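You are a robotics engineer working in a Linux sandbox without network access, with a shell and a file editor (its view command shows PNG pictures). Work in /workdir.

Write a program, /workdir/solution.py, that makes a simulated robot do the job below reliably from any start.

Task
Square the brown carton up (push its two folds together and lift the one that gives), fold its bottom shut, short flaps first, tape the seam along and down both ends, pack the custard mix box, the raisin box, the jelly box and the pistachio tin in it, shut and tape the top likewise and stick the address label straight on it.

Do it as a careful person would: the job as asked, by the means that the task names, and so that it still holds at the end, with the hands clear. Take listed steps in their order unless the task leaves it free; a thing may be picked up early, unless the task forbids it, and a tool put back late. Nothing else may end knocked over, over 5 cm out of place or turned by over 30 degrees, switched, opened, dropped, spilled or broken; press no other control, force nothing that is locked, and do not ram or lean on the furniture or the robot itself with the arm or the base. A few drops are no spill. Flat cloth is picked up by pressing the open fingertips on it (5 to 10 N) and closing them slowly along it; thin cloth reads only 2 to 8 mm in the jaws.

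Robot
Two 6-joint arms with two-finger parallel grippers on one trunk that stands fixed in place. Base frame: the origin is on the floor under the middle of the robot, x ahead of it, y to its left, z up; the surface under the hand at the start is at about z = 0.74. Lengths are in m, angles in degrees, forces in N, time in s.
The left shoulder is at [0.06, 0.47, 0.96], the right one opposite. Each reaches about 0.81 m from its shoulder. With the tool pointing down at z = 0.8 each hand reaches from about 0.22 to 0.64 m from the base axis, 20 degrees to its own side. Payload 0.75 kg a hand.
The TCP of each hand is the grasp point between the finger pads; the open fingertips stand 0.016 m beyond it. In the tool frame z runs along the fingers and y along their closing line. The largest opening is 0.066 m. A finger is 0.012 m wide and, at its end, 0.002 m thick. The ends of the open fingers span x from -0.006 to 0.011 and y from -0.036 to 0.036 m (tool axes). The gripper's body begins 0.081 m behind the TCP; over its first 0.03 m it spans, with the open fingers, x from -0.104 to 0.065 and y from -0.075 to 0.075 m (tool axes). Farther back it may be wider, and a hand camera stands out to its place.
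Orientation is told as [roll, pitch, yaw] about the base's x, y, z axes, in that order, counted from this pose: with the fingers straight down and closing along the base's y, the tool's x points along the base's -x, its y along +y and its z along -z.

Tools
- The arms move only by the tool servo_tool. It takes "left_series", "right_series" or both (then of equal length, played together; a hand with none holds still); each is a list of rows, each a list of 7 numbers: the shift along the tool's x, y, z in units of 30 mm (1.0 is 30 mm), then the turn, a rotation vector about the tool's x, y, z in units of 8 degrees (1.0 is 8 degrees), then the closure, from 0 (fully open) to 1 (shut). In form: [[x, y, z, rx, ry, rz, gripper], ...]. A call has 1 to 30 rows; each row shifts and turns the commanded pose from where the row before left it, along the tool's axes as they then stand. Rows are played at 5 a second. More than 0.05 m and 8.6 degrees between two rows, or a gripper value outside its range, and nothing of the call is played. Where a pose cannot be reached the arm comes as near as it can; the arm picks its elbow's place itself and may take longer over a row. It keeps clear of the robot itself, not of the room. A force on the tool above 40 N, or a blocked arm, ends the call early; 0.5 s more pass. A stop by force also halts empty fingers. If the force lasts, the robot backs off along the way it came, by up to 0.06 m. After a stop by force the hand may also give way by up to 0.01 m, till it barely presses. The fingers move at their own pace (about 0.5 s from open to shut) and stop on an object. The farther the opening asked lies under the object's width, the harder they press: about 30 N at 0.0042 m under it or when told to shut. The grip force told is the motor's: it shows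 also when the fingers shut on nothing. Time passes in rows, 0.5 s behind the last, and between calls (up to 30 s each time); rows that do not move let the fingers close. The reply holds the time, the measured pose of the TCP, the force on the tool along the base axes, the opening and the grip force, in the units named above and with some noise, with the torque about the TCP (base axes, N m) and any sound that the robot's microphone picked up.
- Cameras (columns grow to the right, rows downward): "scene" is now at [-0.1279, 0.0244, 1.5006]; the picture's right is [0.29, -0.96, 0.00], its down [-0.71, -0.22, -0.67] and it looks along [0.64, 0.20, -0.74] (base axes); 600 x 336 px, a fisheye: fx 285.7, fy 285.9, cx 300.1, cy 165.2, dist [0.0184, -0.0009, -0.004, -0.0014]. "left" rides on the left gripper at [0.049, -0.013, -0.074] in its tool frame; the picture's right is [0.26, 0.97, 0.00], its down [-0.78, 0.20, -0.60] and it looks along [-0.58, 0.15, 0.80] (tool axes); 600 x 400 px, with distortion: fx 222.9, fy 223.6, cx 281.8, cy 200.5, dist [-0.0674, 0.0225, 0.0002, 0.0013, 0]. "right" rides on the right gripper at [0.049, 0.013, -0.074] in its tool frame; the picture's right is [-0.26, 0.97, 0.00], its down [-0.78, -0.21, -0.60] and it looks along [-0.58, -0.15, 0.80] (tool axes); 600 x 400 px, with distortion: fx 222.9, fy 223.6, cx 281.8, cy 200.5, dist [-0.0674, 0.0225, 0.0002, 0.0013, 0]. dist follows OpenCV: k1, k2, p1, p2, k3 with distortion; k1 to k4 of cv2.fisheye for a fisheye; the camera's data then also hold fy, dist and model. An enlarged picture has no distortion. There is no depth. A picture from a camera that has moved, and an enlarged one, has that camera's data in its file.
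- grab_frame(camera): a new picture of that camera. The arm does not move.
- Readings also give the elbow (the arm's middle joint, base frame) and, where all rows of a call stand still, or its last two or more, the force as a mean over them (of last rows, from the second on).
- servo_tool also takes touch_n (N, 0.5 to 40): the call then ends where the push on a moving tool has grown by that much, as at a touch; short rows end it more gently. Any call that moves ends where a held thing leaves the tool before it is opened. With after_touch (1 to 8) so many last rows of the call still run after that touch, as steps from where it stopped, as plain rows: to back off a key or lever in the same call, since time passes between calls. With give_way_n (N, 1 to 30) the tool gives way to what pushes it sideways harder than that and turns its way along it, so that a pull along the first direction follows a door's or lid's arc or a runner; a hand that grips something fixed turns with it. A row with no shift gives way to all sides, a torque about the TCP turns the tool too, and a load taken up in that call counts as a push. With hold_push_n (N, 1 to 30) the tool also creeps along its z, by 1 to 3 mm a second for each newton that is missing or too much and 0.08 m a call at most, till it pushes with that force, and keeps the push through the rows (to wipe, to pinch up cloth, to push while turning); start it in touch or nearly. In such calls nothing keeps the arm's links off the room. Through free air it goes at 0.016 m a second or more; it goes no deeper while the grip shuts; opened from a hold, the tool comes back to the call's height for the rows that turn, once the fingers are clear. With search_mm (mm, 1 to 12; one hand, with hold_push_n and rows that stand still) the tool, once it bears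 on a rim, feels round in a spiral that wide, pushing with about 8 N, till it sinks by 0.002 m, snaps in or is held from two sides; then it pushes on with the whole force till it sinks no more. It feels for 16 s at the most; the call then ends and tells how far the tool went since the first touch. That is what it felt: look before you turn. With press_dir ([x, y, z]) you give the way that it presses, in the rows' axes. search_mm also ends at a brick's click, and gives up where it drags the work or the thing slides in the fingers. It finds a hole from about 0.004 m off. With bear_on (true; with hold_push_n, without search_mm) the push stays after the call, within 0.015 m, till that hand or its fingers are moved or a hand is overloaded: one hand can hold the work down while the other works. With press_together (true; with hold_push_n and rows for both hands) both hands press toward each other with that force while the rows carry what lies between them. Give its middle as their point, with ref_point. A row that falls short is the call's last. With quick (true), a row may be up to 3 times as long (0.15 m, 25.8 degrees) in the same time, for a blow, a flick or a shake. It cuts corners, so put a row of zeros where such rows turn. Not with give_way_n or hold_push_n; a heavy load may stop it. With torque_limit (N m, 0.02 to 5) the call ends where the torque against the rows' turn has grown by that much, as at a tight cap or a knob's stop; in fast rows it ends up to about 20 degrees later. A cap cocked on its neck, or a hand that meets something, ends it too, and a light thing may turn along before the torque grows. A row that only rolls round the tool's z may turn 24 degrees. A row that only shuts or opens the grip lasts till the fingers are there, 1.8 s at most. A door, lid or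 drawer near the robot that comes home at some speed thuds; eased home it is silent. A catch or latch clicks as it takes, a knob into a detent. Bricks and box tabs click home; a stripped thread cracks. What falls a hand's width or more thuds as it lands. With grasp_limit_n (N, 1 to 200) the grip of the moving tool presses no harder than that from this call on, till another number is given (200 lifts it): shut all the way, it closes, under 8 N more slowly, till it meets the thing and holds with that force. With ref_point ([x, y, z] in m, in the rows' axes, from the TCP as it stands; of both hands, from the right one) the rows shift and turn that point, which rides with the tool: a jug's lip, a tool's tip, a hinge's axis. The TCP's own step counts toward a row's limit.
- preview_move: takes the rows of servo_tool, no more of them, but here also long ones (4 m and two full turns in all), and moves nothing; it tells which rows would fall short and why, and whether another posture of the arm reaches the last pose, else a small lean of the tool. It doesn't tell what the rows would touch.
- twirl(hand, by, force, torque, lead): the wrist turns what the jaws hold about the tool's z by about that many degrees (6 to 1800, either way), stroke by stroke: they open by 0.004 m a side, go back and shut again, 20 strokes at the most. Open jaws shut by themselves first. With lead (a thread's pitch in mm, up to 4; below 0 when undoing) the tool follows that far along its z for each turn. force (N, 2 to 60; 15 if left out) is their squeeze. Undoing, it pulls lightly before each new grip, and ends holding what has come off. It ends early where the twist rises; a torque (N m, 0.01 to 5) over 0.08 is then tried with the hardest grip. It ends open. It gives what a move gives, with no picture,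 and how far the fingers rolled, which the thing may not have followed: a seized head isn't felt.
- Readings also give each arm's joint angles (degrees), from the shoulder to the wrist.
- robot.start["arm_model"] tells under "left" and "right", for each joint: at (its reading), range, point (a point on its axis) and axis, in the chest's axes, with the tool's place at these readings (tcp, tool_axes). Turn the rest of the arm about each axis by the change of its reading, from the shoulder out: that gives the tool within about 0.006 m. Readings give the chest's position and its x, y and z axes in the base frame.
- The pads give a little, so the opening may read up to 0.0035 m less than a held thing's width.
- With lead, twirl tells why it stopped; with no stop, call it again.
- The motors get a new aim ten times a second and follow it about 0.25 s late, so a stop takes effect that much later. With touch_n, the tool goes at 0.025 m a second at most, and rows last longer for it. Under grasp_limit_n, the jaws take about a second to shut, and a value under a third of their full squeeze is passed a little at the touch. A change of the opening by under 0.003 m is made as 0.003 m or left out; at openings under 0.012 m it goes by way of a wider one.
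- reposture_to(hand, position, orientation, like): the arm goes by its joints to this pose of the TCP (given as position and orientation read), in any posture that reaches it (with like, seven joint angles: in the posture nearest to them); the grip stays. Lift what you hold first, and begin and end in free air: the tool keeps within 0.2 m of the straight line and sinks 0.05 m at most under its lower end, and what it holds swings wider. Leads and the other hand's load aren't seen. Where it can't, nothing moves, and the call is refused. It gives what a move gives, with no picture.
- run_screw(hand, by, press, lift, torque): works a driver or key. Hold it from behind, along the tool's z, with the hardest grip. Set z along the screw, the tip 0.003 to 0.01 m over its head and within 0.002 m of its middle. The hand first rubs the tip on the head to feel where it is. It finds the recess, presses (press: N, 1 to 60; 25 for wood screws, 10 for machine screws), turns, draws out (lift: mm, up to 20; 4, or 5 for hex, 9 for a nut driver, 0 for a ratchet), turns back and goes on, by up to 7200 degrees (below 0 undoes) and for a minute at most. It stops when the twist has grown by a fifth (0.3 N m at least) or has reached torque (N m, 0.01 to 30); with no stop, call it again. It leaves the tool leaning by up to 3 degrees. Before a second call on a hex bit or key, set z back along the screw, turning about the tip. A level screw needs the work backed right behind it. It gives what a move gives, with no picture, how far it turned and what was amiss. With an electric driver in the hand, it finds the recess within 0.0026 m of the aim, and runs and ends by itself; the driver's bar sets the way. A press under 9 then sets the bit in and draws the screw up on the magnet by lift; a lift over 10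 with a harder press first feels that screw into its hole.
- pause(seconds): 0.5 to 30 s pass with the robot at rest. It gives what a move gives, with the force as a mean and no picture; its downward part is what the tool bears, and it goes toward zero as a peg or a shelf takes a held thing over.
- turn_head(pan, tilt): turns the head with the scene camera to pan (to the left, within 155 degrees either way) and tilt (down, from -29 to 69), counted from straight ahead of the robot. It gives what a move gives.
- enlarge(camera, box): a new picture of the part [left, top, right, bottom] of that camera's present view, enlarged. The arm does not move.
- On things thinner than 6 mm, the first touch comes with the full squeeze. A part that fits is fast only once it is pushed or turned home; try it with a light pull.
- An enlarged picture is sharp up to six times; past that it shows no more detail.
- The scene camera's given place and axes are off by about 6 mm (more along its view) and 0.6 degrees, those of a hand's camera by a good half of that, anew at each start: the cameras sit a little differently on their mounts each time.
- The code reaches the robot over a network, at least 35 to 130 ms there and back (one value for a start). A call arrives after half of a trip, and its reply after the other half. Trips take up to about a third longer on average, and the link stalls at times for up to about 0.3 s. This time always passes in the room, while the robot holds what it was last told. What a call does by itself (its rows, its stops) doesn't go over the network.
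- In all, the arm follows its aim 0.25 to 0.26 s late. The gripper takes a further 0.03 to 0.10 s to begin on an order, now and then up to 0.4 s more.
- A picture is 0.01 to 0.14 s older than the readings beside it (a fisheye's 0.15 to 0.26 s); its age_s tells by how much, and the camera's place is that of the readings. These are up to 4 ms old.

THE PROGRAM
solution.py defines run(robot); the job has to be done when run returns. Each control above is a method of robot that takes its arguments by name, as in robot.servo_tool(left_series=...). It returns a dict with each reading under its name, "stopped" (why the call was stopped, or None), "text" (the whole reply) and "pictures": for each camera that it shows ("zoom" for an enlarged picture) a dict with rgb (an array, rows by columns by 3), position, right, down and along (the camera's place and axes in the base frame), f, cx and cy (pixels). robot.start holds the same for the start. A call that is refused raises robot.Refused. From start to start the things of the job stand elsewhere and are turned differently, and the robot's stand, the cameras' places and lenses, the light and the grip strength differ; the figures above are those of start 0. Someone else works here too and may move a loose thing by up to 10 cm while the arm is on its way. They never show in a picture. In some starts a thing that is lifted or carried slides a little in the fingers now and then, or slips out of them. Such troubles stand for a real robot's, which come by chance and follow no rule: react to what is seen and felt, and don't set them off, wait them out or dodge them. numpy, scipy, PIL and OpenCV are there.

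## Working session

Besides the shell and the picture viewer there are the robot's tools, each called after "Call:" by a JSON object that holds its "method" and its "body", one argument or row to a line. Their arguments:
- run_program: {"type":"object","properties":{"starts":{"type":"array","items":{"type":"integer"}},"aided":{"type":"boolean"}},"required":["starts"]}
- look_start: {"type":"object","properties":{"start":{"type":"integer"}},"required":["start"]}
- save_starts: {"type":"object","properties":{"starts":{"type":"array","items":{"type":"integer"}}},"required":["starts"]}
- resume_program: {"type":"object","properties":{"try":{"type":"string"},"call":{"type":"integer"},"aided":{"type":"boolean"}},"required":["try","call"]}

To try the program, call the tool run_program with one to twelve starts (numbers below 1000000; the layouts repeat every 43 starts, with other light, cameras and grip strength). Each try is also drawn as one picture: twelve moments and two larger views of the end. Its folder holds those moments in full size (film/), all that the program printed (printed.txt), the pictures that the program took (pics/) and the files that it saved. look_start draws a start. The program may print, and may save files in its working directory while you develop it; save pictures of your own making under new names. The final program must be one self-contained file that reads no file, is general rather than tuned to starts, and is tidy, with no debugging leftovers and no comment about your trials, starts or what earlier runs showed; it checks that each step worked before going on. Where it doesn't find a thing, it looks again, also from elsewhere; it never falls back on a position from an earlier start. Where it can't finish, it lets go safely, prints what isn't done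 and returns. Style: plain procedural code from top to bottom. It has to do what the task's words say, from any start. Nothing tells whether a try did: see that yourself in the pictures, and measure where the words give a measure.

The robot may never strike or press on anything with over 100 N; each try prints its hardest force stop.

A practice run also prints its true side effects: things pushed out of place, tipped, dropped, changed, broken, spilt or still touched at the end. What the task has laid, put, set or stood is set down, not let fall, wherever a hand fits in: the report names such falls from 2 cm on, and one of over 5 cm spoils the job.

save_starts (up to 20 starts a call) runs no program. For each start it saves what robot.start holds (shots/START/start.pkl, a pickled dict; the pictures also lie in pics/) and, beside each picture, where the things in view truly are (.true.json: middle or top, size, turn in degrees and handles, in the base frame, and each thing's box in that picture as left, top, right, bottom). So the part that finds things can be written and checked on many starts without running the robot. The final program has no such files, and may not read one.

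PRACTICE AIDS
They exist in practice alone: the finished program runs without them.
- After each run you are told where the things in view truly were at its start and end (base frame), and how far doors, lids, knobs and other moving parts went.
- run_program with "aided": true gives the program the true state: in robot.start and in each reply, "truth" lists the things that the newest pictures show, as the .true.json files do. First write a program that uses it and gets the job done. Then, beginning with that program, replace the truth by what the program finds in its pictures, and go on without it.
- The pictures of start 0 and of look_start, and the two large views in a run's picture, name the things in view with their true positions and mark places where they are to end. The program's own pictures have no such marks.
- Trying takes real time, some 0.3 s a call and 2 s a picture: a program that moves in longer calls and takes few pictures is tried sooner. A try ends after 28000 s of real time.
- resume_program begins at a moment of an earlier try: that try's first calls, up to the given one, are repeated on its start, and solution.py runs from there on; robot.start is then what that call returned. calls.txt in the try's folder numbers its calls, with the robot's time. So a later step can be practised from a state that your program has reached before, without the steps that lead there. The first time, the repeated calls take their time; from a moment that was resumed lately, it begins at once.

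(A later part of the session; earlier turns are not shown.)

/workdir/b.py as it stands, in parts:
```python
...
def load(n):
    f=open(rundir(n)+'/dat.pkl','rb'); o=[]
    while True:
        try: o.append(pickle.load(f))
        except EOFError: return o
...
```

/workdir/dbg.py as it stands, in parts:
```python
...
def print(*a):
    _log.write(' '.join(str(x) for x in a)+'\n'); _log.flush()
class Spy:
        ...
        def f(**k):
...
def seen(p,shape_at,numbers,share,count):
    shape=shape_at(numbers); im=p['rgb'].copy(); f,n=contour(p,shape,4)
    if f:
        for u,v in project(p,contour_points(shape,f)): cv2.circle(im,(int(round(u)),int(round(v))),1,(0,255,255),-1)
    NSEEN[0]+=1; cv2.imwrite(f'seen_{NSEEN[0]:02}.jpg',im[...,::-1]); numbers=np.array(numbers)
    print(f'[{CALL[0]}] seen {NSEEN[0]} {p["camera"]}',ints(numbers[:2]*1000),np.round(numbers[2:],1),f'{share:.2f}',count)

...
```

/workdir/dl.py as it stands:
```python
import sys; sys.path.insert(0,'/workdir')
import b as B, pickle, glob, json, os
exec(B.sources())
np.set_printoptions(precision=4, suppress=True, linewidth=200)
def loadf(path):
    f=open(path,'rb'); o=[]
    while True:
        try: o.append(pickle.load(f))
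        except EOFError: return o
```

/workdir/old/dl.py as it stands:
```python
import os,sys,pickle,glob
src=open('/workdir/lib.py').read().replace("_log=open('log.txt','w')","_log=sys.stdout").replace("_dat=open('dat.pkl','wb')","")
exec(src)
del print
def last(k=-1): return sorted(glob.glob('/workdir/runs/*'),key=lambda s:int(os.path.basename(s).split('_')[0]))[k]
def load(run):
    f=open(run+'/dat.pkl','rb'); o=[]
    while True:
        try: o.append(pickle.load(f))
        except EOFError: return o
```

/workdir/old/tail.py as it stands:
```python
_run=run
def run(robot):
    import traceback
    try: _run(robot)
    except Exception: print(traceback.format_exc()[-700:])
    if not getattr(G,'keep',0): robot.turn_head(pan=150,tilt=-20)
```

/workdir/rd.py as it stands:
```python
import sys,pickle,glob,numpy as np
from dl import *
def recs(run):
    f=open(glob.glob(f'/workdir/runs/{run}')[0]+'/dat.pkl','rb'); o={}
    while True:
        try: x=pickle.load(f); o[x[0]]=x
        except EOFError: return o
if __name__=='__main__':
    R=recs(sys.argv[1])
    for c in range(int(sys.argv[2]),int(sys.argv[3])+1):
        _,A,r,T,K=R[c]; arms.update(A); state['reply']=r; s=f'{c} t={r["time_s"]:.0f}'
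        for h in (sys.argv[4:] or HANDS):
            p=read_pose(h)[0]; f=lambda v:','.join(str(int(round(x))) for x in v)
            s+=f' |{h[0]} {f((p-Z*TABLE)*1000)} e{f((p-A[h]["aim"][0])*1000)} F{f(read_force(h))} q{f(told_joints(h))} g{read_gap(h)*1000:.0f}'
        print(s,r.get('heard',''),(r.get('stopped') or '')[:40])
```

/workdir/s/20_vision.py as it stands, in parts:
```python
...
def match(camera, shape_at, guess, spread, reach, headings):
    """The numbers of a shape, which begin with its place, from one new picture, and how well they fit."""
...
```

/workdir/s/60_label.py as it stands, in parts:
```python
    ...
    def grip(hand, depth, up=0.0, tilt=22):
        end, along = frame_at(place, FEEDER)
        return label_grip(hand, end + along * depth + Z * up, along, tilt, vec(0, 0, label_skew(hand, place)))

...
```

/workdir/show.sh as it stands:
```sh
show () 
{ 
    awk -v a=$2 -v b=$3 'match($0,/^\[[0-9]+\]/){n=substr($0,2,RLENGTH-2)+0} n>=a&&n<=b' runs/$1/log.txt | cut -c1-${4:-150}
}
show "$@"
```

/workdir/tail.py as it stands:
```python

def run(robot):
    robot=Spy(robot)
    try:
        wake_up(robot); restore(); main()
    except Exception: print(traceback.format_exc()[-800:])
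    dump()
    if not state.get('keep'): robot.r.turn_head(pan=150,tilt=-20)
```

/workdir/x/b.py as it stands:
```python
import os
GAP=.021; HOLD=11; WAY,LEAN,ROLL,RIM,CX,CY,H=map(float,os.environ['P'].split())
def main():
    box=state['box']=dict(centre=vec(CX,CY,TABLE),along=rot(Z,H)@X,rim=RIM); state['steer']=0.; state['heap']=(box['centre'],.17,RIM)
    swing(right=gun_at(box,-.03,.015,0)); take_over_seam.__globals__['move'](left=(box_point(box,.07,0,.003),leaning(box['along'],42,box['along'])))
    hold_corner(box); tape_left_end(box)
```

View /workdir/v/m.png

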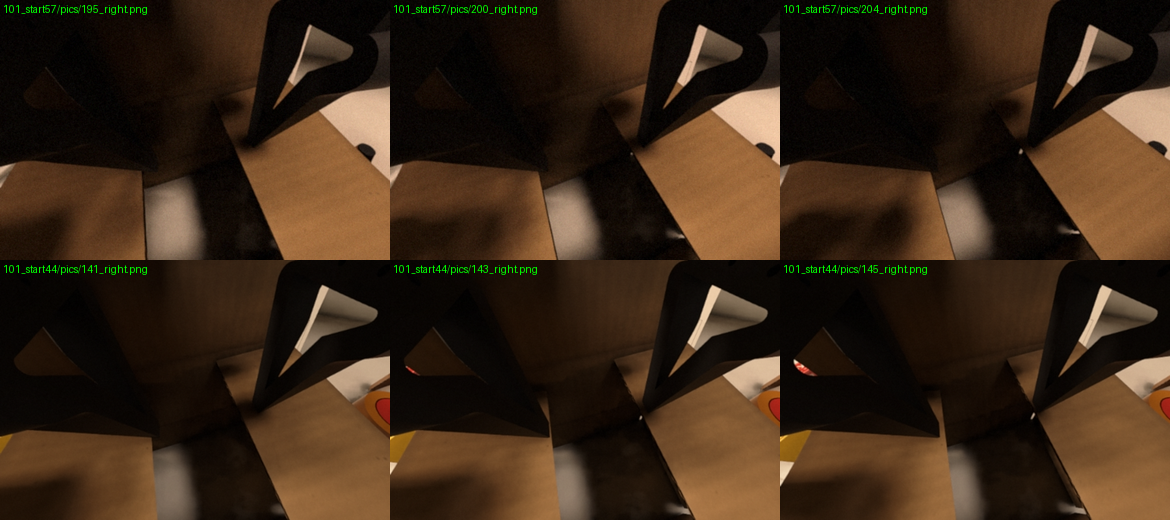

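```bash
cd /workdir && python3 - <<'E'
import b,numpy as np
for run,(c0,c1) in (('101_start57',(712,714)),):
    for d in b.load(run):
        if c0<=d[0]<=c1:
            T=d[3]; box=d[4]['box']; a=box['along']; ah=np.cross(a,[0,0,1]); r=d[2]
            c=np.array(T['brown carton inside']['top']); f=lambda h:np.array(r[h+'_position'])
            print(d[0],np.round([(c-box['centre'])@a*1000,(c-box['centre'])@ah*1000],1),'R',np.round([(f('right')-box['centre'])@a*1000,(f('right')-box['centre'])@ah*1000,(f('right')[2]-.74-box['rim'])*1000],1),r['right_force'],[T[f'brown carton {n} top flap']['now'] for n in ('left','right','front','back')],T['brown carton back wall']['now'])
E
grep -h -B1 -E "^\[[0-9]+\] l=(89|9.) r=(89|9.) f=(8|9). b=(8|9)" runs/101_*/log.txt | grep "|r" | cut -c1-120 | awk '{print $2,$3,$4,$5,$(NF-1),$NF}' | tr '\n' ';'; echo; ./show.sh 101_start49 300 425 165 | grep -v -E "lies"
```

```text
712 [-4.  -7.7] R [-14.5  -7.3  42.2] [3.6, 1.3, 7.5] [87.8, 87.8, 56.9, 57.6] 90.5
713 [-4.6 -6.9] R [-14.   -6.8  14.6] [-2.6, -1.5, 7.3] [89.7, 89.7, 89.4, 89.1] 90.5
714 [-4.6 -6.9] R [-14.   -6.8  14.7] [-2.7, -0.5, 7.5] [89.6, 89.6, 89.2, 88.9] 90.5
l=90 r=90 f=90 b=90 e1,-3,1 F1,-1,28;l=90 r=90 f=90 b=90 e1,-2,0 F5,-2,-1;l=90 r=90 f=90 b=90 e2,-2,0 F5,0,0;l=90 r=90 f=90 b=90 e3,-1,1 F4,-2,0;l=90 r=90 f=90 b=90 e0,-1,1 F5,-3,-2;l=90 r=90 f=90 b=90 e-1,-1,1 F4,-3,-2;l=90 r=90 f=90 b=90 e-1,0,1 F3,-1,-1;l=90 r=90 f=90 b=90 e0,0,1 F2,0,-1;l=90 r=90 f=90 b=90 e0,0,2 F3,2,-1;l=90 r=90 f=90 b=90 e-2,-3,1 F-6,-6,28;l=90 r=90 f=90 b=90 e1,-5,2 F4,-2,32;l=90 r=90 f=90 b=90 e1,-1,2 F4,-2,-1;l=90 r=90 f=90 b=90 e3,-1,3 F2,-2,-1;l=90 r=90 f=90 b=90 e3,-1,4 F2,-2,-1;l=90 r=90 f=90 b=90 e4,1,4 F0,-1,-1;l=90 r=90 f=90 b=90 e-1,-2,2 F-4,-4,30;l=90 r=90 f=90 b=90 e2,-3,1 F0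,-1,24;l=90 r=90 f=90 b=90 e3,-3,1 F1,-1,24;l=90 r=90 f=90 b=90 e1,-2,1 F4,-3,-2;l=90 r=90 f=90 b=90 e3,-1,2 F2,-3,-1;l=90 r=90 f=90 b=90 e3,0,2 F2,-3,-1;l=90 r=90 f=90 b=90 e1,0,1 F0,-2,-2;l=90 r=90 f=90 b=89 e-3,-3,1 F-6,-5,27;l=90 r=90 f=90 b=90 e2,-4,3 F4,-1,31;l=90 r=90 f=90 b=90 e1,-3,3 F3,-3,-1;l=90 r=90 f=90 b=90 e2,-2,4 F4,-3,-1;l=90 r=90 f=90 b=90 e3,-2,4 F2,-1,-1;l=90 r=90 f=90 b=90 e2,0,4 F0,-2,-1;l=90 r=90 f=90 b=89 e-1,-2,3 F-6,-7,36;l=90 r=90 f=90 b=90 e2,-4,3 F3,-2,32;l=90 r=90 f=90 b=90 e4,-1,3 F4,-2,0;l=90 r=90 f=90 b=90 e5,-1,3 F3,-2,0;l=90 r=90 f=90 b=90 e4,0,5 F2,-2,0;l=90 r=90 f=90 b=90 e4,2,5 F1,-1,0;l=90 r=90 f=90 b=90 e1,-2,1 F2,-2,27;l=90 r=90 f=90 b=90 e2,0,1 F5,-2,-1;l=90 r=90 f=90 b=90 e3,-1,1 F3,-1,-2;l=90 r=90 f=90 b=90 e3,-1,1 F2,-3,-1;l=90 r=90 f=90 b=90 e4,-1,2 F2,-1,-1;l=90 r=90 f=90 b=90 e-2,0,1 F-2,-3,29;l=90 r=90 f=90 b=90 e2,-4,1 F1,-1,26;l=90 r=90 f=90 b=90 e3,-3,3 F4,-3,-2;l=90 r=90 f=90 b=90 e3,-2,2 F2,-4,-1;l=90 r=90 f=90 b=90 e3,-2,4 F2,-3,-1;l=90 r=90 f=90 b=90 e3,0,3 F1,-1,0;l=90 r=90 f=90 b=90 e0,0,1 F-4,-5,29;l=90 r=90 f=90 b=90 e1,-5,2 F4,-2,30;l=90 r=90 f=90 b=90 e2,-4,2 F4,-4,0;l=90 r=90 f=90 b=90 e3,-3,2 F3,-4,1;l=90 r=90 f=90 b=90 e2,-3,3 F2,-3,-1;l=90 r=90 f=90 b=90 e3,-2,2 F-1,-3,-1;l=90 r=90 f=90 b=90 e-3,-2,2 F-6,-6,29;l=90 r=90 f=90 b=90 e2,-2,1 F3,0,27;l=90 r=90 f=90 b=90 e2,-2,3 F4,-4,-2;l=90 r=90 f=90 b=90 e2,-2,3 F3,-3,0;l=90 r=90 f=90 b=90 e3,-1,4 F1,-2,-1;l=90 r=90 f=90 b=90 e4,0,5 F2,-1,-2;l=90 r=90 f=90 b=90 e-3,-1,1 F0,-2,31;l=90 r=90 f=90 b=90 e2,-4,1 F3,-1,29;l=90 r=90 f=90 b=90 e2,-2,2 F4,-3,0;l=90 r=90 f=90 b=90 e2,-2,2 F4,-2,-1;l=90 r=90 f=90 b=90 e3,-1,3 F3,-1,-1;l=90 r=90 f=90 b=90 e3,-1,4 F2,0,-1;l=90 r=90 f=90 b=90 e-1,-2,0 F-1,-3,28;l=90 r=90 f=90 b=90 e5,-3,3 F1,-3,26;l=90 r=90 f=90 b=90 e3,-3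,2 F4,-3,-2;l=90 r=90 f=90 b=90 e3,-3,2 F3,-2,-1;l=90 r=90 f=90 b=90 e3,-3,2 F2,-1,0;l=90 r=90 f=90 b=90 e3,-3,3 F0,-2,-1;
[300] 58 l=-0 r=0 f=-40 b=-50 w=91.1 c=373,-215,748 -64 |l 434,-103,150 e-13,-14,8 F-2,-6,8 |r 244,-220,146 e1,2,4 F4,4,6
[303] l=-0 r=0 f=-23 b=-28 w=91.1 c=371,-220,748 -61 |l 370,-44,244 e4,0,1 F3,-5,0 |r 281,-198,243 e-1,0,0 F0,1,-3
[306] seen 30 scene 372,-222 [119.5  -1.   -9.7  -0.9 -22.1 -28.3] 0.89 227
== 6 pack the custard mix box [306] t=587.7
[308] seen 31 scene 372,-222 [119.5  -1.   -9.8  -1.  -22.2 -28.3] 0.87 223
[308] stands l=-0 r=0 f=-23 b=-28 w=91.1 c=371,-220,748 -61 |l 331,498,263 e1,-2,3 F3,1,0 |r 294,-638,255 e-6,2,-5 F3,-2,0
[310] seen 32 left 405,320 [113.5   0.8] 1.00 87
[315] take custard mix box 0.0514 |l 404,321,37 e-1,1,-1 F0,-1,6
STOP 316 stopped in row 4 (left hand): the held thing left the tool; the commanded pose is now the measured one
TROUBLE [316] pack the custard mix box: a move was stopped in row 4 (left hand): the held thing left the tool; the commanded pose is now the measured one play:245<mo
[327] seen 33 scene 372,-222 [119.5  -1.   -9.8  -1.  -22.  -28.4] 0.88 224
[327] stands l=-0 r=0 f=-23 b=-28 w=91.1 c=371,-220,748 -61 |l 329,499,258 e-1,-1,-2 F0,0,0
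packed? custard mix box 0.02 [  0.285   -0.2257 135.    ]
[332] seen 34 scene 411,324 [111.    0.7] 0.99 87
[334] seen 35 scene 407,321 [110.8   0.7] 0.83 72
[336] seen 36 scene 411,324 [111.    0.7] 0.99 87
[338] seen 37 left 403,320 [112.4   0.8] 0.87 71
[344] take custard mix box 0.0514 |l 404,322,36 e1,2,0 F1,-1,5
[348] over 0.0514 |l 289,-35,83 e-1,0,-3 F3,-9,-2
[351] down |l 290,-35,25 e0,0,0 F-1,1,5
[357] seen 38 right 290,-34 [0.2 0.7] 1.00 68
[363] take custard mix box 0.0514 |l 329,503,271 e-1,3,11 F2,0,0 |r 287,-35,25 e-3,-1,-1 F0,-2,4
STOP 364 stopped in row 4 (right hand): the held thing left the tool; the commanded pose is now the measured one
TROUBLE [364] pack the custard mix box: a move was stopped in row 4 (right hand): the held thing left the tool; the commanded pose is now the measured one play:245<m
[367] over 0.0 |r 288,-36,86 e-2,-1,0 F1,-1,0
STOP 369 stopped in row 8 (right hand): the force on the tool changed by as much as was asked; the commanded pose now l
[369] touched |r 290,-32,44 e0,0,0 F-1,-1,0
[370] down |r 292,-28,43 e2,4,7 F-3,-6,14
[383] seen 39 scene 372,-222 [119.5  -1.   -9.8  -0.9 -22.1 -28.4] 0.90 219
[383] stands l=-0 r=0 f=-23 b=-28 w=91.1 c=371,-220,748 -61 |r 299,-640,258 e-1,0,-2 F0,0,1
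[386] seen 40 right 291,-64 [1.5 0.7] 1.00 56
[388] seen 41 right 291,-65 [1.6 0.7] 1.00 63
STOP 389 stopped in row 4 (right hand): the force on the tool passed its limit at 52 N (the readings are from after the
TROUBLE [389] pack the custard mix box: a move was stopped in row 4 (right hand): the force on the tool passed its limit at 52 N (the readings are from after the sto
[402] seen 42 scene 370,-218 [119.6  -1.   -9.6  -0.9 -21.9 -28.5] 0.94 226
[402] stands l=-0 r=-0 f=-23 b=-28 w=91.1 c=370,-216,748 -61
[405] seen 43 right 291,-64 [1.6 0.7] 1.00 59
[407] seen 44 right 291,-65 [1.6 0.7] 1.00 61
[414] take custard mix box 0.0514 |r 293,-65,26 e1,0,0 F0,-2,5
[417] over 0.0514 |r 392,-258,245 e-1,0,1 F-3,-2,-2
STOP 419 stopped in row 26 (right hand): the force on the tool changed by as much as was asked; the commanded pose now 
[419] touched |r 395,-256,92 e0,0,0 F0,1,-2
STOP 421 stopped in row 2 (right hand): the force on the tool changed by as much as was asked; the commanded pose now l
[421] touched |r 399,-253,88 e0,0,0 F0,0,2
TROUBLE [421] pack the custard mix box: the custard mix box has not come down in its place set_down:1706<pack:1759<attempt:2031
[425] over 0.0514 |r 291,-34,85 e1,1,-1 F3,6,-3
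```

```bash
cd /workdir && ./show.sh 101_start49 425 999 150 | grep -v -E "lies|seen" | head -20; python3 rd.py 101_start49 417 423 right; grep -c touched runs/101_*/log.txt runs/095_*/log.txt | grep -v ":0"; grep -h -A1 -E "over 0.05" runs/101_start{44,50}/log.txt | grep "|r" | head -8 | cut -c1-100; python3 - <<'E'
import b,numpy as np
for d in b.load('101_start49'):
    if d[0] in (417,419,421):
        T=d[3]; print(d[0],T['custard mix box']['centre'],T['custard mix box']['yaw'],T['custard mix box']['tilt'],[T[f'brown carton {n} top flap']['now'] for n in ('left','right','front','back')],T['brown carton inside']['top'],T['brown carton inside']['yaw'])
E
```

```text
[425] over 0.0514 |r 291,-34,85 e1,1,-1 F3,6,-3
[428] down |r 292,-34,29 e2,1,4 F-1,-2,4
GAVE UP
417 t=770 |r 392,-258,245 e-1,0,1 F-3,-2,-2 q38,9,91,-9,82,-78 g51  
418 t=771 |r 392,-256,235 e-1,2,1 F0,1,2 q38,9,93,-9,80,-78 g51  
419 t=778 |r 395,-256,92 e0,0,0 F0,1,-2 q38,20,106,-11,55,-72 g51  stopped in row 26 (right hand): the forc
420 t=779 |r 397,-254,90 e3,3,9 F-1,-1,1 q38,21,106,-11,54,-71 g51  
421 t=780 |r 399,-253,88 e0,0,0 F0,0,2 q38,21,106,-11,53,-70 g51  stopped in row 2 (right hand): the force
422 t=784 |r 397,-255,237 e-2,-2,-3 F0,1,-4 q37,8,94,-9,76,-74 g51  
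423 t=788 |r 304,-27,84 e14,8,-2 F-2,-4,-1 q66,35,82,-12,58,-106 g51  
runs/101_start49/log.txt:3
[336] over 0.0514 |r 399,-251,245 e0,0,1 F-4,-3,-3
[340] down |r 398,-248,34 e-1,2,1 F1,1,2
[419] over 0.0539 |r 355,-170,247 e0,0,2 F-4,-3,-1
[423] down |r 354,-169,35 e0,1,1 F1,1,2
[351] over 0.0511 |r 404,-258,245 e-1,-1,1 F-3,-1,-2
[355] down |r 405,-256,37 e0,1,4 F-2,-1,10
[393] over 0.0541 |r 352,-182,247 e0,0,2 F-3,-3,-1
[397] down |r 352,-181,34 e0,1,0 F1,0,1
417 [0.394, -0.256, 0.977] 120.0 1 [18.2, -0.4, -23.0, -27.9] [0.358, -0.267, 0.748] -74.0
419 [0.396, -0.255, 0.823] 118.0 3 [18.2, -0.4, -24.4, -27.9] [0.36, -0.267, 0.748] -73.0
421 [0.4, -0.252, 0.82] 117.0 3 [18.2, -0.4, -23.2, -27.9] [0.362, -0.265, 0.749] -74.0
```

```bash
cd /workdir && cat > tapestat.py <<'E'
import sys,re,glob
for r in sorted(sum((glob.glob('/workdir/runs/'+p) for p in sys.argv[1:]),[])):
    out=None; grip=''
    for l in open(r+'/log.txt'):
        m=re.match(r'\[\d+\] gun 0.02\d* (\d\d\.\d)',l)
        if m: grip=m.group(1)
        if ' hang ' in l:
            if out: print(out)
            out=f'{r.split("/")[-1][:3]}_{r.split("start")[-1]:3} F{grip[:2]} '; seen=set()
        m=re.match(r'\[\d+\] (-?[\d.]+) (-?[\d.]+) ([a-z, ]*) (-?\d+),(-?\d+),(-?\d+) g([\d.]+) true=(-?\d+),(-?\d+),(-?\d+) dR=(-?\d+),(-?\d+),(-?\d+) c=(\d+),(-?\d+)',l)
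        if m and out:
            key=(m.group(1),m.group(2)); g=m.groups()
            if key in (('-0.122','-0.022'),('0.045','0.015'),('0.08','0.015')) and key not in seen or g[0]=='0.145': seen.add(key); out+=f'| v{g[4]:>3}/{g[8]:>3} y{g[11]:>3} z{g[12]:>2} '
    if out: print(out)
E
python3 tapestat.py '101_*' '095_*' | awk 'NF>12'
```

```text
095_10  F29 | v -3/ -4 y  0 z 4 | v  3/ -5 y -2 z 0 | v  2/ -5 y -1 z 0 | v -1/ -4 y  0 z-3 
095_10  F29 | v -3/-10 y -1 z 5 | v  2/ -2 y  0 z 0 | v  3/ -3 y -1 z 0 | v  0/ -7 y -1 z-3 
095_20  F29 | v -4/ -6 y -1 z 4 | v  2/ -4 y  0 z 0 | v  3/ -3 y  0 z 2 | v  2/  0 y  1 z-2 
095_20  F29 | v -3/ -9 y -1 z 5 | v  2/ -4 y -1 z 1 | v  2/ -8 y -1 z 3 | v -1/ -7 y  0 z-4 
095_21  F30 | v -4/ -7 y -1 z 3 | v  1/ -7 y -2 z 0 | v  0/-10 y -2 z 2 | v -2/-12 y -4 z-1 
095_21  F30 | v -4/ -6 y  0 z 3 | v  3/ -4 y -1 z 0 | v  2/ -3 y -1 z 0 | v  0/-10 y -2 z-2 
095_23  F32 | v -3/ -6 y  0 z 2 | v  0/ -3 y -1 z 0 | v  2/  0 y -1 z-1 | v -1/ -2 y -1 z-4 
095_23  F33 | v -3/ -9 y -1 z 3 | v  2/ -4 y -1 z-1 | v  2/ -4 y -1 z 0 | v -2/ -7 y -1 z-4 
095_24  F30 | v -3/ -4 y  0 z 2 | v  1/ -5 y  0 z 0 | v  1/ -5 y  0 z 1 | v -2/ -9 y -1 z-2 
095_24  F30 | v -3/ -4 y  0 z 2 | v  2/ -9 y -1 z 0 | v  2/-12 y -1 z 1 | v  0/-16 y -1 z-1 
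095_25  F32 | v -3/ -3 y  0 z 4 | v  2/ -2 y  0 z 0 | v  1/ -3 y  0 z 1 | v -1/  0 y  0 z-4 
095_25  F32 | v -2/ -2 y  1 z 4 | v  1/ -6 y -1 z 1 | v  0/ -4 y  0 z 3 | v -3/ -9 y  0 z-1 
095_27  F27 | v -3/ -5 y  0 z 4 | v  1/ -8 y  0 z 1 | v  0/-10 y  0 z 3 | v -1/-12 y  0 z-4 
095_27  F28 | v -4/-12 y  0 z 5 | v  0/ -8 y -1 z 7 | v -1/-11 y -2 z 7 | v -1/  0 y  0 z-5 
095_43  F32 | v -2/ -8 y  0 z 3 | v  0/ -4 y  0 z 2 | v -1/ -3 y  0 z 6 
095_46  F33 | v -2/ -5 y  1 z 3 | v  2/ -6 y -1 z 1 | v -2/ -8 y -1 z 2 | v -1/ -5 y -1 z-3 
095_46  F32 | v -2/ -5 y  1 z 5 | v  1/ -5 y -1 z 0 | v  1/ -3 y -1 z 2 | v -3/ -9 y -1 z-2 
095_51  F32 | v -3/ -4 y  0 z 2 | v  3/ -3 y  0 z 0 | v  2/ -5 y -1 z 0 | v  1/ -7 y -1 z-2 
095_51  F32 | v -3/-10 y -1 z 3 | v  5/ -1 y -1 z 0 | v  6/  0 y -1 z 0 | v  5/  1 y -1 z-4 
095_58  F32 | v -4/-10 y  0 z 2 | v  2/ -6 y -2 z 0 | v  2/ -8 y -2 z 1 | v  0/ -2 y  0 z-3 
095_58  F32 | v -4/ -8 y  0 z 3 | v  3/ -5 y -2 z 1 | v -2/ -7 y -1 z 4 | v -1/ -2 y  0 z-4 
095_61  F32 | v -3/ -6 y -1 z 2 | v  2/  0 y  0 z 0 | v  1/ -3 y  0 z 0 | v -3/ -6 y -1 z-1 
095_61  F32 | v -3/ -5 y -1 z 3 | v  1/  0 y  0 z 0 | v  2/  0 y  0 z 1 | v  0/ -4 y -1 z 0 
101_2   F32 | v -3/ -7 y -1 z 3 | v  2/-13 y -3 z 1 | v  1/-14 y -3 z 2 | v -2/ -3 y -2 z-5 
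101_2   F32 | v -1/ -2 y -1 z 1 | v  1/ -3 y  0 z 0 | v -1/ -4 y  0 z 2 | v  0/  1 y  1 z-3 
101_2   F32 | v -3/ -5 y  0 z 2 | v  0/-22 y -6 z 0 | v-12/-81 y-23 z 0 
101_2   F32 | v -3/ -9 y -1 z 2 | v  1/-18 y -5 z 1 
101_2   F32 | v -2/ -8 y -1 z 2 | v  0/-10 y -2 z 1 | v -4/-12 y -2 z 4 | v -4/-11 y -2 z-3 
101_44  F32 | v -2/ -3 y  0 z 2 | v  0/ -5 y -1 z 0 | v  1/ -4 y -1 z 1 | v -3/ -4 y  0 z-2 
101_44  F32 | v -2/ -5 y  0 z 3 | v  1/ -5 y -1 z 2 | v -3/ -6 y -1 z 6 | v -1/ -3 y  0 z-3 
101_47  F30 | v -4/ -8 y  0 z 2 | v  1/ -3 y -1 z 1 | v -3/ -7 y  0 z 6 | v -1/ -3 y  0 z-4 
101_48  F20 | v -3/ -8 y  0 z 3 | v  1/-11 y -2 z 1 | v  1/-14 y -3 z 3 | v -1/ -3 y -1 z-6 
101_48  F20 | v -3/ -7 y  0 z 5 | v  0/ -6 y -1 z 4 | v -1/-13 y -2 z 7 | v -4/-12 y -2 z-7 
101_48  F21 | v -4/ -8 y  0 z 4 | v  2/-14 y -4 z 1 
101_49  F33 | v -2/ -6 y -1 z 3 | v  3/ -4 y -1 z 0 | v  1/ -3 y  0 z 1 | v -1/ -3 y -1 z-3 
101_50  F32 | v -3/ -5 y  0 z 4 | v  2/ -2 y  0 z 2 | v  0/ -5 y  0 z 4 | v -2/-10 y -1 z-2 
101_50  F32 | v -3/ -5 y  0 z 5 | v  3/ -2 y -1 z 1 | v  0/ -4 y -1 z 3 | v -1/ -3 y  0 z-2 
101_52  F31 | v -4/ -4 y  1 z 5 | v  3/ -2 y  0 z 0 | v  1/ -5 y -1 z 1 | v -1/ -5 y -1 z-2 
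101_52  F32 | v -3/ -7 y  0 z 4 | v  1/ -3 y -1 z 0 | v  3/ -2 y -1 z 1 | v -3/ -6 y -1 z-2 
101_54  F19 | v -1/ -3 y  0 z 4 | v  1/-10 y -3 z 0 | v  0/-11 y -2 z 4 | v -1/ -4 y  0 z-6 
101_54  F19 | v -3/ -9 y  0 z 5 | v  1/ -4 y -1 z 5 | v -1/ -6 y -1 z 6 | v -3/-10 y -1 z-6 
101_54  F20 | v -3/ -6 y  0 z 4 | v  0/ -6 y -1 z 6 | v -2/-11 y -2 z 7 | v -2/ -8 y -1 z-6 
101_55  F32 | v -3/ -6 y -1 z 2 | v  2/  1 y -1 z 0 | v  1/ -1 y -1 z 0 | v -1/ -2 y -1 z-2 
101_55  F32 | v -3/ -7 y  0 z 2 | v  2/ -5 y -1 z 1 | v  2/ -2 y  0 z 0 | v  1/ -5 y -1 z-2 
101_56  F23 | v -3/ -5 y  0 z 5 | v  2/ -4 y -1 z 1 | v  1/ -7 y -1 z 2 | v -3/ -5 y  0 z-6 
101_56  F22 | v -2/ -7 y -1 z 5 | v  2/ -5 y -1 z 1 | v  0/ -7 y -1 z 3 | v -2/ -8 y  0 z-4 
101_57  F32 | v -3/ -5 y  0 z 3 | v  0/ -5 y  0 z 1 | v  0/ -5 y  0 z 2 | v -1/  0 y  0 z 0 
```

```bash
cd /workdir && ./show.sh 101_start2 786 803 130 | grep -v seen; python3 rd.py 101_start2 788 801 right;  python3 rd.py 101_start44 182 190 right | sed -n '1,2p;7,9p'
```

```text
[786] -0.1 0.026  -91,2,29 g22.0 true=-94,1,27 dR=2,0,1 c=365,-211
[787] -0.096 0.024  -84,-1,27 g21.7 true=-88,15,25 dR=13,2,0 c=365,-211
[788] -0.096 0.015 rip -83,-7,15 g22.0 true=-82,-13,15 dR=-2,-1,-1 c=365,-211
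[789] -0.062 0.015 rip, rip -55,-3,14 g21.7 true=-53,-12,14 dR=-3,-1,-1 c=365,-211
[790] -0.03 0.015 rip -26,3,13 g21.7 true=-23,-2,15 dR=4,-2,-1 c=365,-211
[795] 0.01 0.015 rip, rip 7,2,13 g21.7 true=8,-10,15 dR=1,-4,-1 c=365,-211
[796] 0.045 0.015 rip 42,0,12 g21.7 true=40,-22,15 dR=-1,-6,0 c=365,-211
[797] 0.08 0.015 snap 87,-12,-4 g21.7 true=96,-81,20 dR=0,-23,0 c=365,-211
[798] 0.08 0.022  87,1,11 g21.7 true=95,-69,34 dR=-1,-23,0 c=365,-211
[799] 0.045 0.022  54,4,18 g21.7 true=61,-66,41 dR=-1,-23,-1 c=365,-211
[800] 0.045 0.015  54,-13,-2 g21.7 true=61,-81,22 dR=0,-23,-1 c=365,-211
[801] 0.08 0.015  91,-13,-12 g21.7 true=103,-92,20 dR=0,-27,0 c=365,-211
[802] 0.08 0.022  88,0,14 g21.7 true=97,-79,42 dR=-1,-26,0 c=365,-211
[803] 0.045 0.022  53,4,19 g21.7 true=58,-77,47 dR=-2,-27,0 c=365,-211
788 t=1443 |r 451,-326,295 e-8,3,-3 F4,0,6 q15,-13,117,18,40,-23 g22 rip 
789 t=1445 |r 432,-286,299 e-7,-3,-2 F1,-2,10 q27,-15,118,-1,37,-1 g22 rip, rip 
790 t=1448 |r 424,-257,298 e-1,-3,-3 F-2,-3,9 q33,-14,116,-8,37,9 g22 rip 
791 t=1448 |r 424,-257,298 e-1,-3,-3 F-2,-3,10 q33,-14,116,-8,37,9 g22  
792 t=1450 |r 425,-257,298 e-1,-3,-3 F-1,-4,9 q33,-14,116,-8,37,9 g22  
793 t=1453 |r 425,-256,298 e-1,-2,-3 F0,-2,10 q33,-14,116,-8,37,9 g22  
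794 t=1454 |r 425,-256,298 e-1,-2,-3 F0,-3,9 q33,-13,116,-8,37,10 g22  
795 t=1457 |r 393,-197,303 e1,-6,-2 F1,-4,11 q52,-9,112,-37,46,39 g22 rip, rip 
796 t=1460 |r 368,-151,301 e1,-5,-3 F0,-3,11 q63,-4,106,-45,54,47 g22 rip 
797 t=1463 |r 334,-99,281 e-6,-3,-19 F0,-4,-1 q73,6,98,-49,65,55 g22 snap 
798 t=1464 |r 341,-94,297 e-4,0,-10 F0,-1,-5 q72,7,95,-50,66,52 g22  
799 t=1467 |r 367,-144,307 e-4,1,-4 F2,6,-3 q63,-3,104,-44,55,48 g22  
800 t=1468 |r 360,-151,286 e-10,-6,-18 F-1,0,-2 q63,-3,108,-43,55,50 g22  
801 t=1471 |r 336,-97,273 e-9,-3,-28 F-1,-6,-2 q72,8,97,-48,65,55 g22  
182 t=352 |r 443,-285,374 e-6,-4,-1 F3,-1,7 q22,-14,102,9,54,-15 g22 rip 
183 t=354 |r 428,-258,374 e-6,-5,-1 F4,0,8 q28,-14,102,4,53,-7 g22 rip 
188 t=364 |r 396,-198,378 e0,-7,0 F-1,-3,7 q47,-11,99,-21,57,16 g22 rip, rip 
189 t=366 |r 368,-156,377 e-1,-7,0 F-1,-3,6 q58,-7,95,-32,63,27 g22 rip 
190 t=369 |r 338,-106,374 e0,-5,0 F0,-4,6 q69,1,88,-41,72,34 g22 rip, rip 
```

```bash
cd /workdir && cat > /tmp/t.py <<'E'
import b,re,glob,sys
for r in sys.argv[1:]:
    L=open(f'/workdir/runs/{r}/log.txt').read().split('\n'); D={d[0]:d for d in b.load(r)}
    out=''
    for l in L:
        m=re.match(r'\[(\d+)\] (hang|-0.096 0.024|-0.096 0.015|-0.062 0.015|-0.03 0.015|0.01 0.015|0.045 0.015|0.08 0.015).*true=-?\d+,(-?\d+).*dR=-?\d+,(-?\d+)',l)
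        if m and int(m.group(1)) in D:
            if m.group(2)=='hang':
                if out: print(out[:150])
                out=r+' '
            else: out+=f"{D[int(m.group(1))][3]['red tape gun']['tilt']}({m.group(4)}) "
    print(out[:150])
E
PYTHONPATH=. python3 /tmp/t.py 101_start2 101_start44 101_start48 101_start50 101_start54 101_start55 095_start21
```

```text
101_start2 90(0) 89(-1) 89(-1) 89(-1) 87(-3) 86(-3) 86(-3) 
101_start2 90(1) 89(-2) 89(0) 89(0) 89(0) 89(0) 89(0) 
101_start2 88(-1) 88(0) 86(-3) 84(-5) 87(-2) 85(-2) 63(-24) 70(-17) 59(-26) 59(-26) 57(-26) 57(-26) 
101_start2 89(2) 88(-1) 88(-1) 87(-2) 86(-4) 83(-6) 66(-23) 65(-23) 61(-27) 60(-27) 58(-29) 58(-28) 
101_start2 88(-1) 88(0) 88(-1) 85(-4) 85(-4) 84(-5) 83(-7) 61(-25) 60(-26) 58(-26) 58(-27) 
101_start2 89(0) 89(0) 89(0) 88(-1) 88(-1) 87(-2) 87(-2) 
101_start44 90(0) 90(1) 90(0) 90(0) 89(-1) 89(-1) 89(-1) 
101_start44 89(0) 89(-1) 89(0) 89(-1) 89(-1) 88(-1) 88(-1) 
101_start48 91(0) 90(0) 90(0) 89(-1) 88(-2) 88(-2) 87(-3) 
101_start48 89(0) 89(0) 88(-1) 88(-2) 88(-2) 89(-1) 89(-1) 88(-1) 85(-2) 
101_start48 89(0) 89(0) 89(0) 88(0) 85(-4) 86(-4) 86(-4) 86(-2) 88(-1) 86(-2) 87(-2) 
101_start48 89(-1) 88(-2) 88(-1) 83(-4) 79(-8) 79(-6) 77(-8) 74(-11) 
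101_start48 89(0) 89(-1) 88(-2) 86(-3) 87(-2) 85(-3) 65(-22) 87(-2) 60(-26) 63(-23) 59(-25) 62(-24) 
101_start50 90(0) 90(2) 90(0) 90(0) 89(-1) 90(0) 90(0) 
101_start50 91(0) 90(0) 89(-1) 90(0) 90(-1) 90(-1) 90(-1) 
101_start54 91(0) 90(1) 90(0) 90(0) 88(-2) 88(-3) 88(-2) 
101_start54 90(0) 89(0) 89(-1) 89(-1) 88(-2) 89(-1) 89(-1) 
101_start54 89(0) 90(1) 89(-1) 89(-1) 88(-2) 88(-1) 86(-2) 
101_start55 90(-1) 89(-2) 89(-1) 89(-1) 89(0) 90(-1) 90(-1) 
101_start55 90(-1) 89(0) 89(-1) 89(-1) 89(-1) 89(-1) 90(0) 
095_start21 90(-1) 89(-2) 89(-1) 89(-1) 88(-2) 88(-2) 88(-2) 
095_start21 91(-1) 89(-2) 89(-1) 89(-1) 89(-1) 89(-1) 90(-1) 
```

```bash
cd /workdir && cat s/20_vision.py; cat rp.py | head -40
```

```text
# ---------------------------------------------------------------- seeing
# A shape is a list of (colour, corners) pairs, each a convex solid.

HUES = {'brown': (67, 13, 0.24), 'yellow': (82, 9, 0.6), 'red': (36, 12, 0.45), 'orange': (67, 12, 0.62),
        'green': (150, 32, 0.16), 'purple': (-31, 35, 0.14)}
TURNS = np.arange(-42, 43, 6)


def in_view(picture, points):
    height, width = picture['rgb'].shape[:2]
    pixels = project(picture, points)
    offset = points - picture['position']
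    ahead = offset @ picture['along'] > 0.25 * np.linalg.norm(offset, axis=-1)
    return pixels, ahead & (pixels > 0).all(-1) & (pixels < (width - 1, height - 1)).all(-1)


def sample(image, pixels):
    flat = pixels.reshape(-1, 2)
    return ndimage.map_coordinates(image, [flat[:, 1], flat[:, 0]], order=1, cval=np.nan).reshape(pixels.shape[:-1])


def table_colour(picture):
    grid = np.stack(np.meshgrid(np.arange(0.22, 0.62, 0.01), np.arange(-0.55, 0.45, 0.01), [TABLE]), -1).reshape(-1, 3)
    pixels, seen = in_view(picture, grid)
    if seen.sum() < 40:
        return vec(215, 182, 146)
    colours = picture['rgb'][pixels[seen, 1].astype(int), pixels[seen, 0].astype(int)].astype(float)
    return np.median(colours[colours.min(1) >= 0.8 * np.percentile(colours.min(1), 95)], 0)


def develop(picture, white=None):
    """Adds hue, saturation and brightness, all counted from the colour of the table."""
    picture = dict(picture, white=table_colour(picture) if white is None else white)
    light = cv2.GaussianBlur(picture['rgb'].astype(np.float32), (0, 0), 0.7) / picture['white'].astype(np.float32)
    red, green, blue = np.moveaxis(np.log(light + 0.04), -1, 0)
    a, b = (red - green) / 2 ** 0.5, (red + green - 2 * blue) / 6 ** 0.5
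    picture.update(hue=np.degrees(np.arctan2(b, a)), saturation=np.hypot(a, b), value=light.max(-1), pale=light.min(-1))
    return picture


def likeness(picture, colour):
    """How much each pixel looks like that colour, 0 to 1."""
    if colour == 'white':
        return np.clip(picture['pale'] / 0.3 - 1, 0, 1) * np.clip(2 - picture['saturation'] / 0.11, 0, 1)
    if colour == 'edge':
        slope = ndimage.gaussian_gradient_magnitude(np.log(picture['value'] + 0.03), 1.2)
        return np.clip(slope / 0.012 - 0.25, 0, 1) * np.clip(2 - ndimage.maximum_filter(picture['saturation'], 7) / 0.15, 0, 1)
    if colour not in picture:
        hue, spread, strength = HUES[colour]
        picture[colour] = (np.clip(2 - np.abs(wrap(picture['hue'] - hue)) / spread * 1.2, 0, 1)
                           * np.clip(picture['saturation'] / strength * 1.3 - 0.55, 0, 1)
                           * np.clip(picture['value'] / 0.06 - 1, 0, 1))
        if colour == 'brown':
            picture[colour] *= np.clip((0.75 - picture['saturation']) / 0.1, 0, 1)
    return picture[colour]


def block(middle, along, size):
    """Corners of an upright block with its top's middle at that point."""
    return np.array([middle + along * size[0] * a + np.cross(along, Z) * size[1] * b - Z * size[2] * c
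                     for a in (-0.5, 0.5) for b in (-0.5, 0.5) for c in (0, 1)])


def drum(middle, axis, radius, length):
    """Corners of a cylinder that reaches from that point against its axis."""
    spoke = unit(np.cross(axis, vec(0.6, 0.7, 0.4))) * radius
    ring = np.array([middle + spoke * cos(a) + np.cross(axis, spoke) * sin(a) for a in range(0, 360, 15)])
    return np.vstack([ring, ring - axis * length])


def contour(picture, shape, spacing):
    """Points along the shape's outline, as (solid, corner, next corner, share), with their outward normals."""
    hulls, found, normals = [], [], []
    for _, corners in shape:
        offset = corners - picture['position']
        flat = np.stack([offset @ picture['right'], offset @ picture['down']], -1)
        flat = (flat / np.maximum(offset @ picture['along'], 0.01)[:, None] * picture['f']).astype(np.float32)
        hulls.append((flat, cv2.convexHull(flat, returnPoints=False)[:, 0]))
    for number, (flat, order) in enumerate(hulls):
        corners = shape[number][1]
        for i, j in zip(order, np.roll(order, -1)):
            count = min(40, max(1, int(np.linalg.norm(flat[j] - flat[i]) / spacing)))
            shares = (np.arange(count) + 0.5) / count
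            points = corners[i] + shares[:, None] * (corners[j] - corners[i])
            pixels, seen = in_view(picture, points)
            way = project(picture, points + (corners[j] - corners[i]) * 0.01) - pixels
            normal = way[:, ::-1] * (1, -1) / (np.linalg.norm(way, axis=1, keepdims=True) + 1e-9)
            depths = (corners[[i, j]] - picture['position']) @ picture['along']
            for share, out, inside in zip(shares, normal, seen):
                k = share * depths[1] / (depths[0] + share * (depths[1] - depths[0]))
                spot = tuple(map(float, flat[i] + k * (flat[j] - flat[i]) + out * 2))
                if inside and not any(cv2.pointPolygonTest(other[hull], spot, False) > 0
                                      for n, (other, hull) in enumerate(hulls) if n != number):
                    found.append((number, i, j, share))
                    normals.append(out)
    return found, np.array(normals).reshape(-1, 2)


def contour_points(shape, found):
    first = np.cumsum([0] + [len(corners) for _, corners in shape])
    corners = np.vstack([corners for _, corners in shape])
    number, i, j = np.array(found)[:, :3].astype(int).T
    share = np.array(found)[:, 3:]
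    return corners[first[number] + i] * (1 - share) + corners[first[number] + j] * share


def match_edges(picture, shape, reach):
    """For each point of the outline, the nearby pixel where the shape's colour ends."""
    depth = np.linalg.norm(shape[0][1].mean(0) - picture['position'])
    found, normals = contour(picture, shape, max(2.5, 0.004 * picture['f'] / depth))
    if not found:
        return [], normals, normals, 0
    points = contour_points(shape, found)
    pixels = project(picture, points)
    scale = picture['f'] / np.linalg.norm(points - picture['position'], axis=1)
    reach = np.maximum(2.0, reach * scale)
    steps = np.arange(-np.ceil(reach.max()) - 4, np.ceil(reach.max()) + 4.1, 0.5)
    lines = pixels[:, None] + normals[:, None] * steps[:, None]
    profiles = np.zeros(lines.shape[:2])
    for number, (colour, _) in enumerate(shape):
        mine = np.array([entry[0] == number for entry in found])
        profiles[mine] = sample(likeness(picture, colour), lines[mine])
    fall = -ndimage.gaussian_filter1d(profiles, 2.4, order=1, mode='nearest') * 6
    score = np.nan_to_num(fall) * (np.abs(steps) <= reach[:, None]) * (1 - 0.3 * np.abs(steps) / reach[:, None])
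    best = np.clip(score.argmax(1), 1, len(steps) - 8)
    rows = np.arange(len(found))
    before, peak, after = (np.nan_to_num(fall[rows, best + k]) for k in (-1, 0, 1))
    offset = steps[best] + 0.25 * np.clip((after - before) / np.maximum(2 * peak - before - after, 1e-6), -1, 1)
    lit = sample(picture['value'], lines[rows, best + 7]) > 0.3
    hidden = ~(sample(picture['value'], pixels + normals * 3) > 0.3)
    if shape[0][0] == 'white':
        lit, hidden = True, ~(sample(picture['value'], pixels - normals * 3) > 0.3)
    good = (peak > 0.35) & lit
    return ([entry for entry, keep in zip(found, good) if keep], (normals / np.hypot(0.8, 0.0011 * scale)[:, None])[good],
            (pixels + normals * offset[:, None])[good], int((good | ~hidden).sum()))


def fit(scene, guess, spread, reaches=(0.02, 0.012, 0.006, 0.004)):
    """Moves the numbers of a scene, a function that gives (picture, shape) pairs, till the outlines fit.

    Gives the numbers, and the share and the count of the outline's visible points that lie on an edge.
    """
    guess, spread = np.array(guess, float), np.array(spread, float)
    numbers, close, visible = guess, 0, 1
    for reach in reaches:
        matches = [match_edges(picture, shape, reach) for picture, shape in scene(numbers)]

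        def misses(values):
            return np.concatenate([np.zeros(0)] + [
                ((project(picture, contour_points(shape, found)) - targets) * normals).sum(1)
                for (picture, shape), (found, normals, targets, _) in zip(scene(values), matches) if found])

        now = misses(numbers)
        slopes = np.column_stack([(misses(numbers + step * 0.01) - now) / 0.01 for step in np.diag(spread)])
        for _ in range(5):
            weights = 0.3 / (1 + (now / (reach * 200)) ** 2)
            step = np.linalg.solve(slopes.T @ (slopes * weights[:, None]) + np.eye(len(guess)),
                                   slopes.T @ (now * weights) + (numbers - guess) / spread)
            numbers = numbers - step * spread
            now = misses(numbers)
        close, visible = int((np.abs(now) < 1.5).sum()), max(1, sum(match[3] for match in matches))
    return numbers, close / visible, close


def search(picture, shape_at, middle, reach, headings):
    """The places within reach where the shape's colours fill its outline best, one for each heading, best first."""
    eye, found = picture['position'], []
    corners = np.vstack([corners for _, corners in shape_at(vec(*middle[:2], headings[0]))])
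    level, size = corners[:, 2].mean(), np.linalg.norm(corners[:, :2] - middle[:2], axis=1).max() * 1.7
    cell = max(size / 45, reach / 120)
    half, span = int(size / cell), int(reach / cell)
    marks = np.arange(-half - span, half + span + 1) * cell
    grid = np.stack(np.meshgrid(middle[0] + marks, middle[1] + marks, [level], indexing='ij'), -1)[:, :, 0]
    pixels, seen = in_view(picture, grid)
    within = (np.linalg.norm(grid[..., :2] - middle[:2], axis=-1) < reach) & (np.abs(grid[..., 0] - 0.42) < 0.23)
    plans = {}
    for angle in headings:
        masks, scores = {}, 0
        for colour, corners in shape_at(vec(*middle[:2], angle)):
            cast = eye[:2] + (corners - eye)[:, :2] * (level - eye[2]) / (corners[:, 2:] - eye[2])
            cells = np.round((cast - middle[:2])[:, ::-1] / cell + half).astype(np.int32)
            cv2.fillConvexPoly(masks.setdefault(colour, np.zeros((2 * half + 1,) * 2, np.float32)), cv2.convexHull(cells), 1)
        for colour, mask in masks.items():
            if colour not in plans:
                plans[colour] = (np.nan_to_num(sample(likeness(picture, colour), pixels)) * seen).astype(np.float32)
            ring = cv2.dilate(mask, np.ones((9, 9))) - np.max(list(masks.values()), 0)
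            ring = np.maximum(ring, 0)
            scores = scores + cv2.filter2D(plans[colour], -1, mask / mask.sum() - 0.7 * ring / ring.sum()) / len(masks)
        best = np.unravel_index(np.where(within, scores, -1).argmax(), scores.shape)
        found.append((scores[best], vec(*grid[best][:2], angle)))
    return sorted(found, key=lambda entry: -entry[0])


def spot(picture, shape_at, middle, reach, headings):
    """Where the shape roughly is in this picture, or None."""
    for _ in range(2):
        score, middle = search(picture, shape_at, middle, reach, headings)[0]
        reach = min(reach, 0.05)
    return middle if score > 0.15 else None


def close_up(picture, shape):
    corners = np.vstack([corners for _, corners in shape])
    middle = (corners.min(0) + corners.max(0)) / 2
    return enlarge(picture, middle, np.linalg.norm(corners - middle, axis=1).max() + 0.03)


def measure(pictures, shape_at, guess, spread, reaches=(0.014, 0.008, 0.005, 0.003)):
    return fit(lambda numbers: [(picture, shape_at(numbers)) for picture in pictures], guess, spread, reaches)


def match(camera, shape_at, guess, spread, reach, headings):
    """The numbers of a shape, which begin with its place, from one new picture, and how well they fit."""
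    picture = grab(camera)
    place = spot(picture, lambda place: shape_at(np.append(place, guess[3:])), guess, reach, headings)
    if place is None:
        return guess, 0
    guess = np.append(place, guess[3:])
    if camera == 'scene':
        picture = close_up(picture, shape_at(guess))
    numbers, share, count = measure([picture], shape_at, guess, spread)
    seen(picture, shape_at, numbers, share, count)
    return numbers, share * (count > 10)


def sight(camera, shape_at, guess, spread, reach, headings, least=0.4):
    """As `match`, but only the numbers, and None if the shape isn't seen well."""
    numbers, share = match(camera, shape_at, guess, spread, reach, headings)
    return numbers if share > least else None


def find(what, shape_at, guess, spread=(0.01, 0.01, 5), reach=0.13, headings=None, least=0.4):
    """Looks with the head; if that fails, again with the arms aside, and then with a hand's camera."""
    headings = guess[2] + TURNS if headings is None else headings
    numbers = sight('scene', shape_at, guess, spread, reach, headings, least)
    if numbers is None:
        park(*[hand for hand in HANDS if not arms[hand]['holds']])
        numbers = sight('scene', shape_at, guess, spread, reach + 0.08, headings, least)
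    for hand in HANDS[::1 if guess[1] > 0 else -1]:
        if numbers is None and not arms[hand]['holds']:
            point = vec(guess[0], guess[1], TABLE + 0.05)
            view = looking_at(hand, point, unit(shoulder(hand) - point + Z * 0.9), 0.4, point - shoulder(hand))
            if allowed(solve(hand, view)):
                swing(**{hand: view}, wait=3)
                numbers = sight(hand, shape_at, guess, spread, reach, headings, least + 0.2)
                park(hand)
    if numbers is None:
        raise RuntimeError(f'the {what} is not to be seen')
    return numbers


def looking_at(hand, point, back, distance, side):
    """The pose whose camera looks at a point from the direction `back`, with the camera's side towards `side`."""
    camera, view = vec(0.049, -0.013 * SIDE[hand], -0.074 - TIP), vec(-0.58, 0.15 * SIDE[hand], 0.8)
    axes = tool_axes(-back, side) @ tool_axes(view, X).T
    return point + unit(back) * distance - axes @ camera, axes
from vz import *
def rdir(r): return r if '/' in str(r) else sorted(glob.glob(f'/workdir/runs/{r}*'))[0]
def pics(r): return sorted(os.path.basename(f)[:-4] for f in glob.glob(rdir(r)+'/pics/*.png'))
def setup(r,call=10**6):
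    d=[x for x in loadf(rdir(r)+'/dat.pkl') if x[0]<=call][-1]; arms.update(d[1]); state.update(d[4]); state['reply']=d[2]; return d
def runpic(r,name,call=10**6):
    """name like 089_zoom; call picks the arms' state"""
    setup(r,call); L=pics(r); p=pic(f'{rdir(r)}/pics/{name}.png')
    if 'zoom' in name:
        w=[n for n in L[:L.index(name)] if 'zoom' not in n][-1]; cam=w.split('_')[1]
        return received(p,cam,received(pic(f'{rdir(r)}/pics/{w}.png'),cam))
    return received(p,name.split('_')[1])
```

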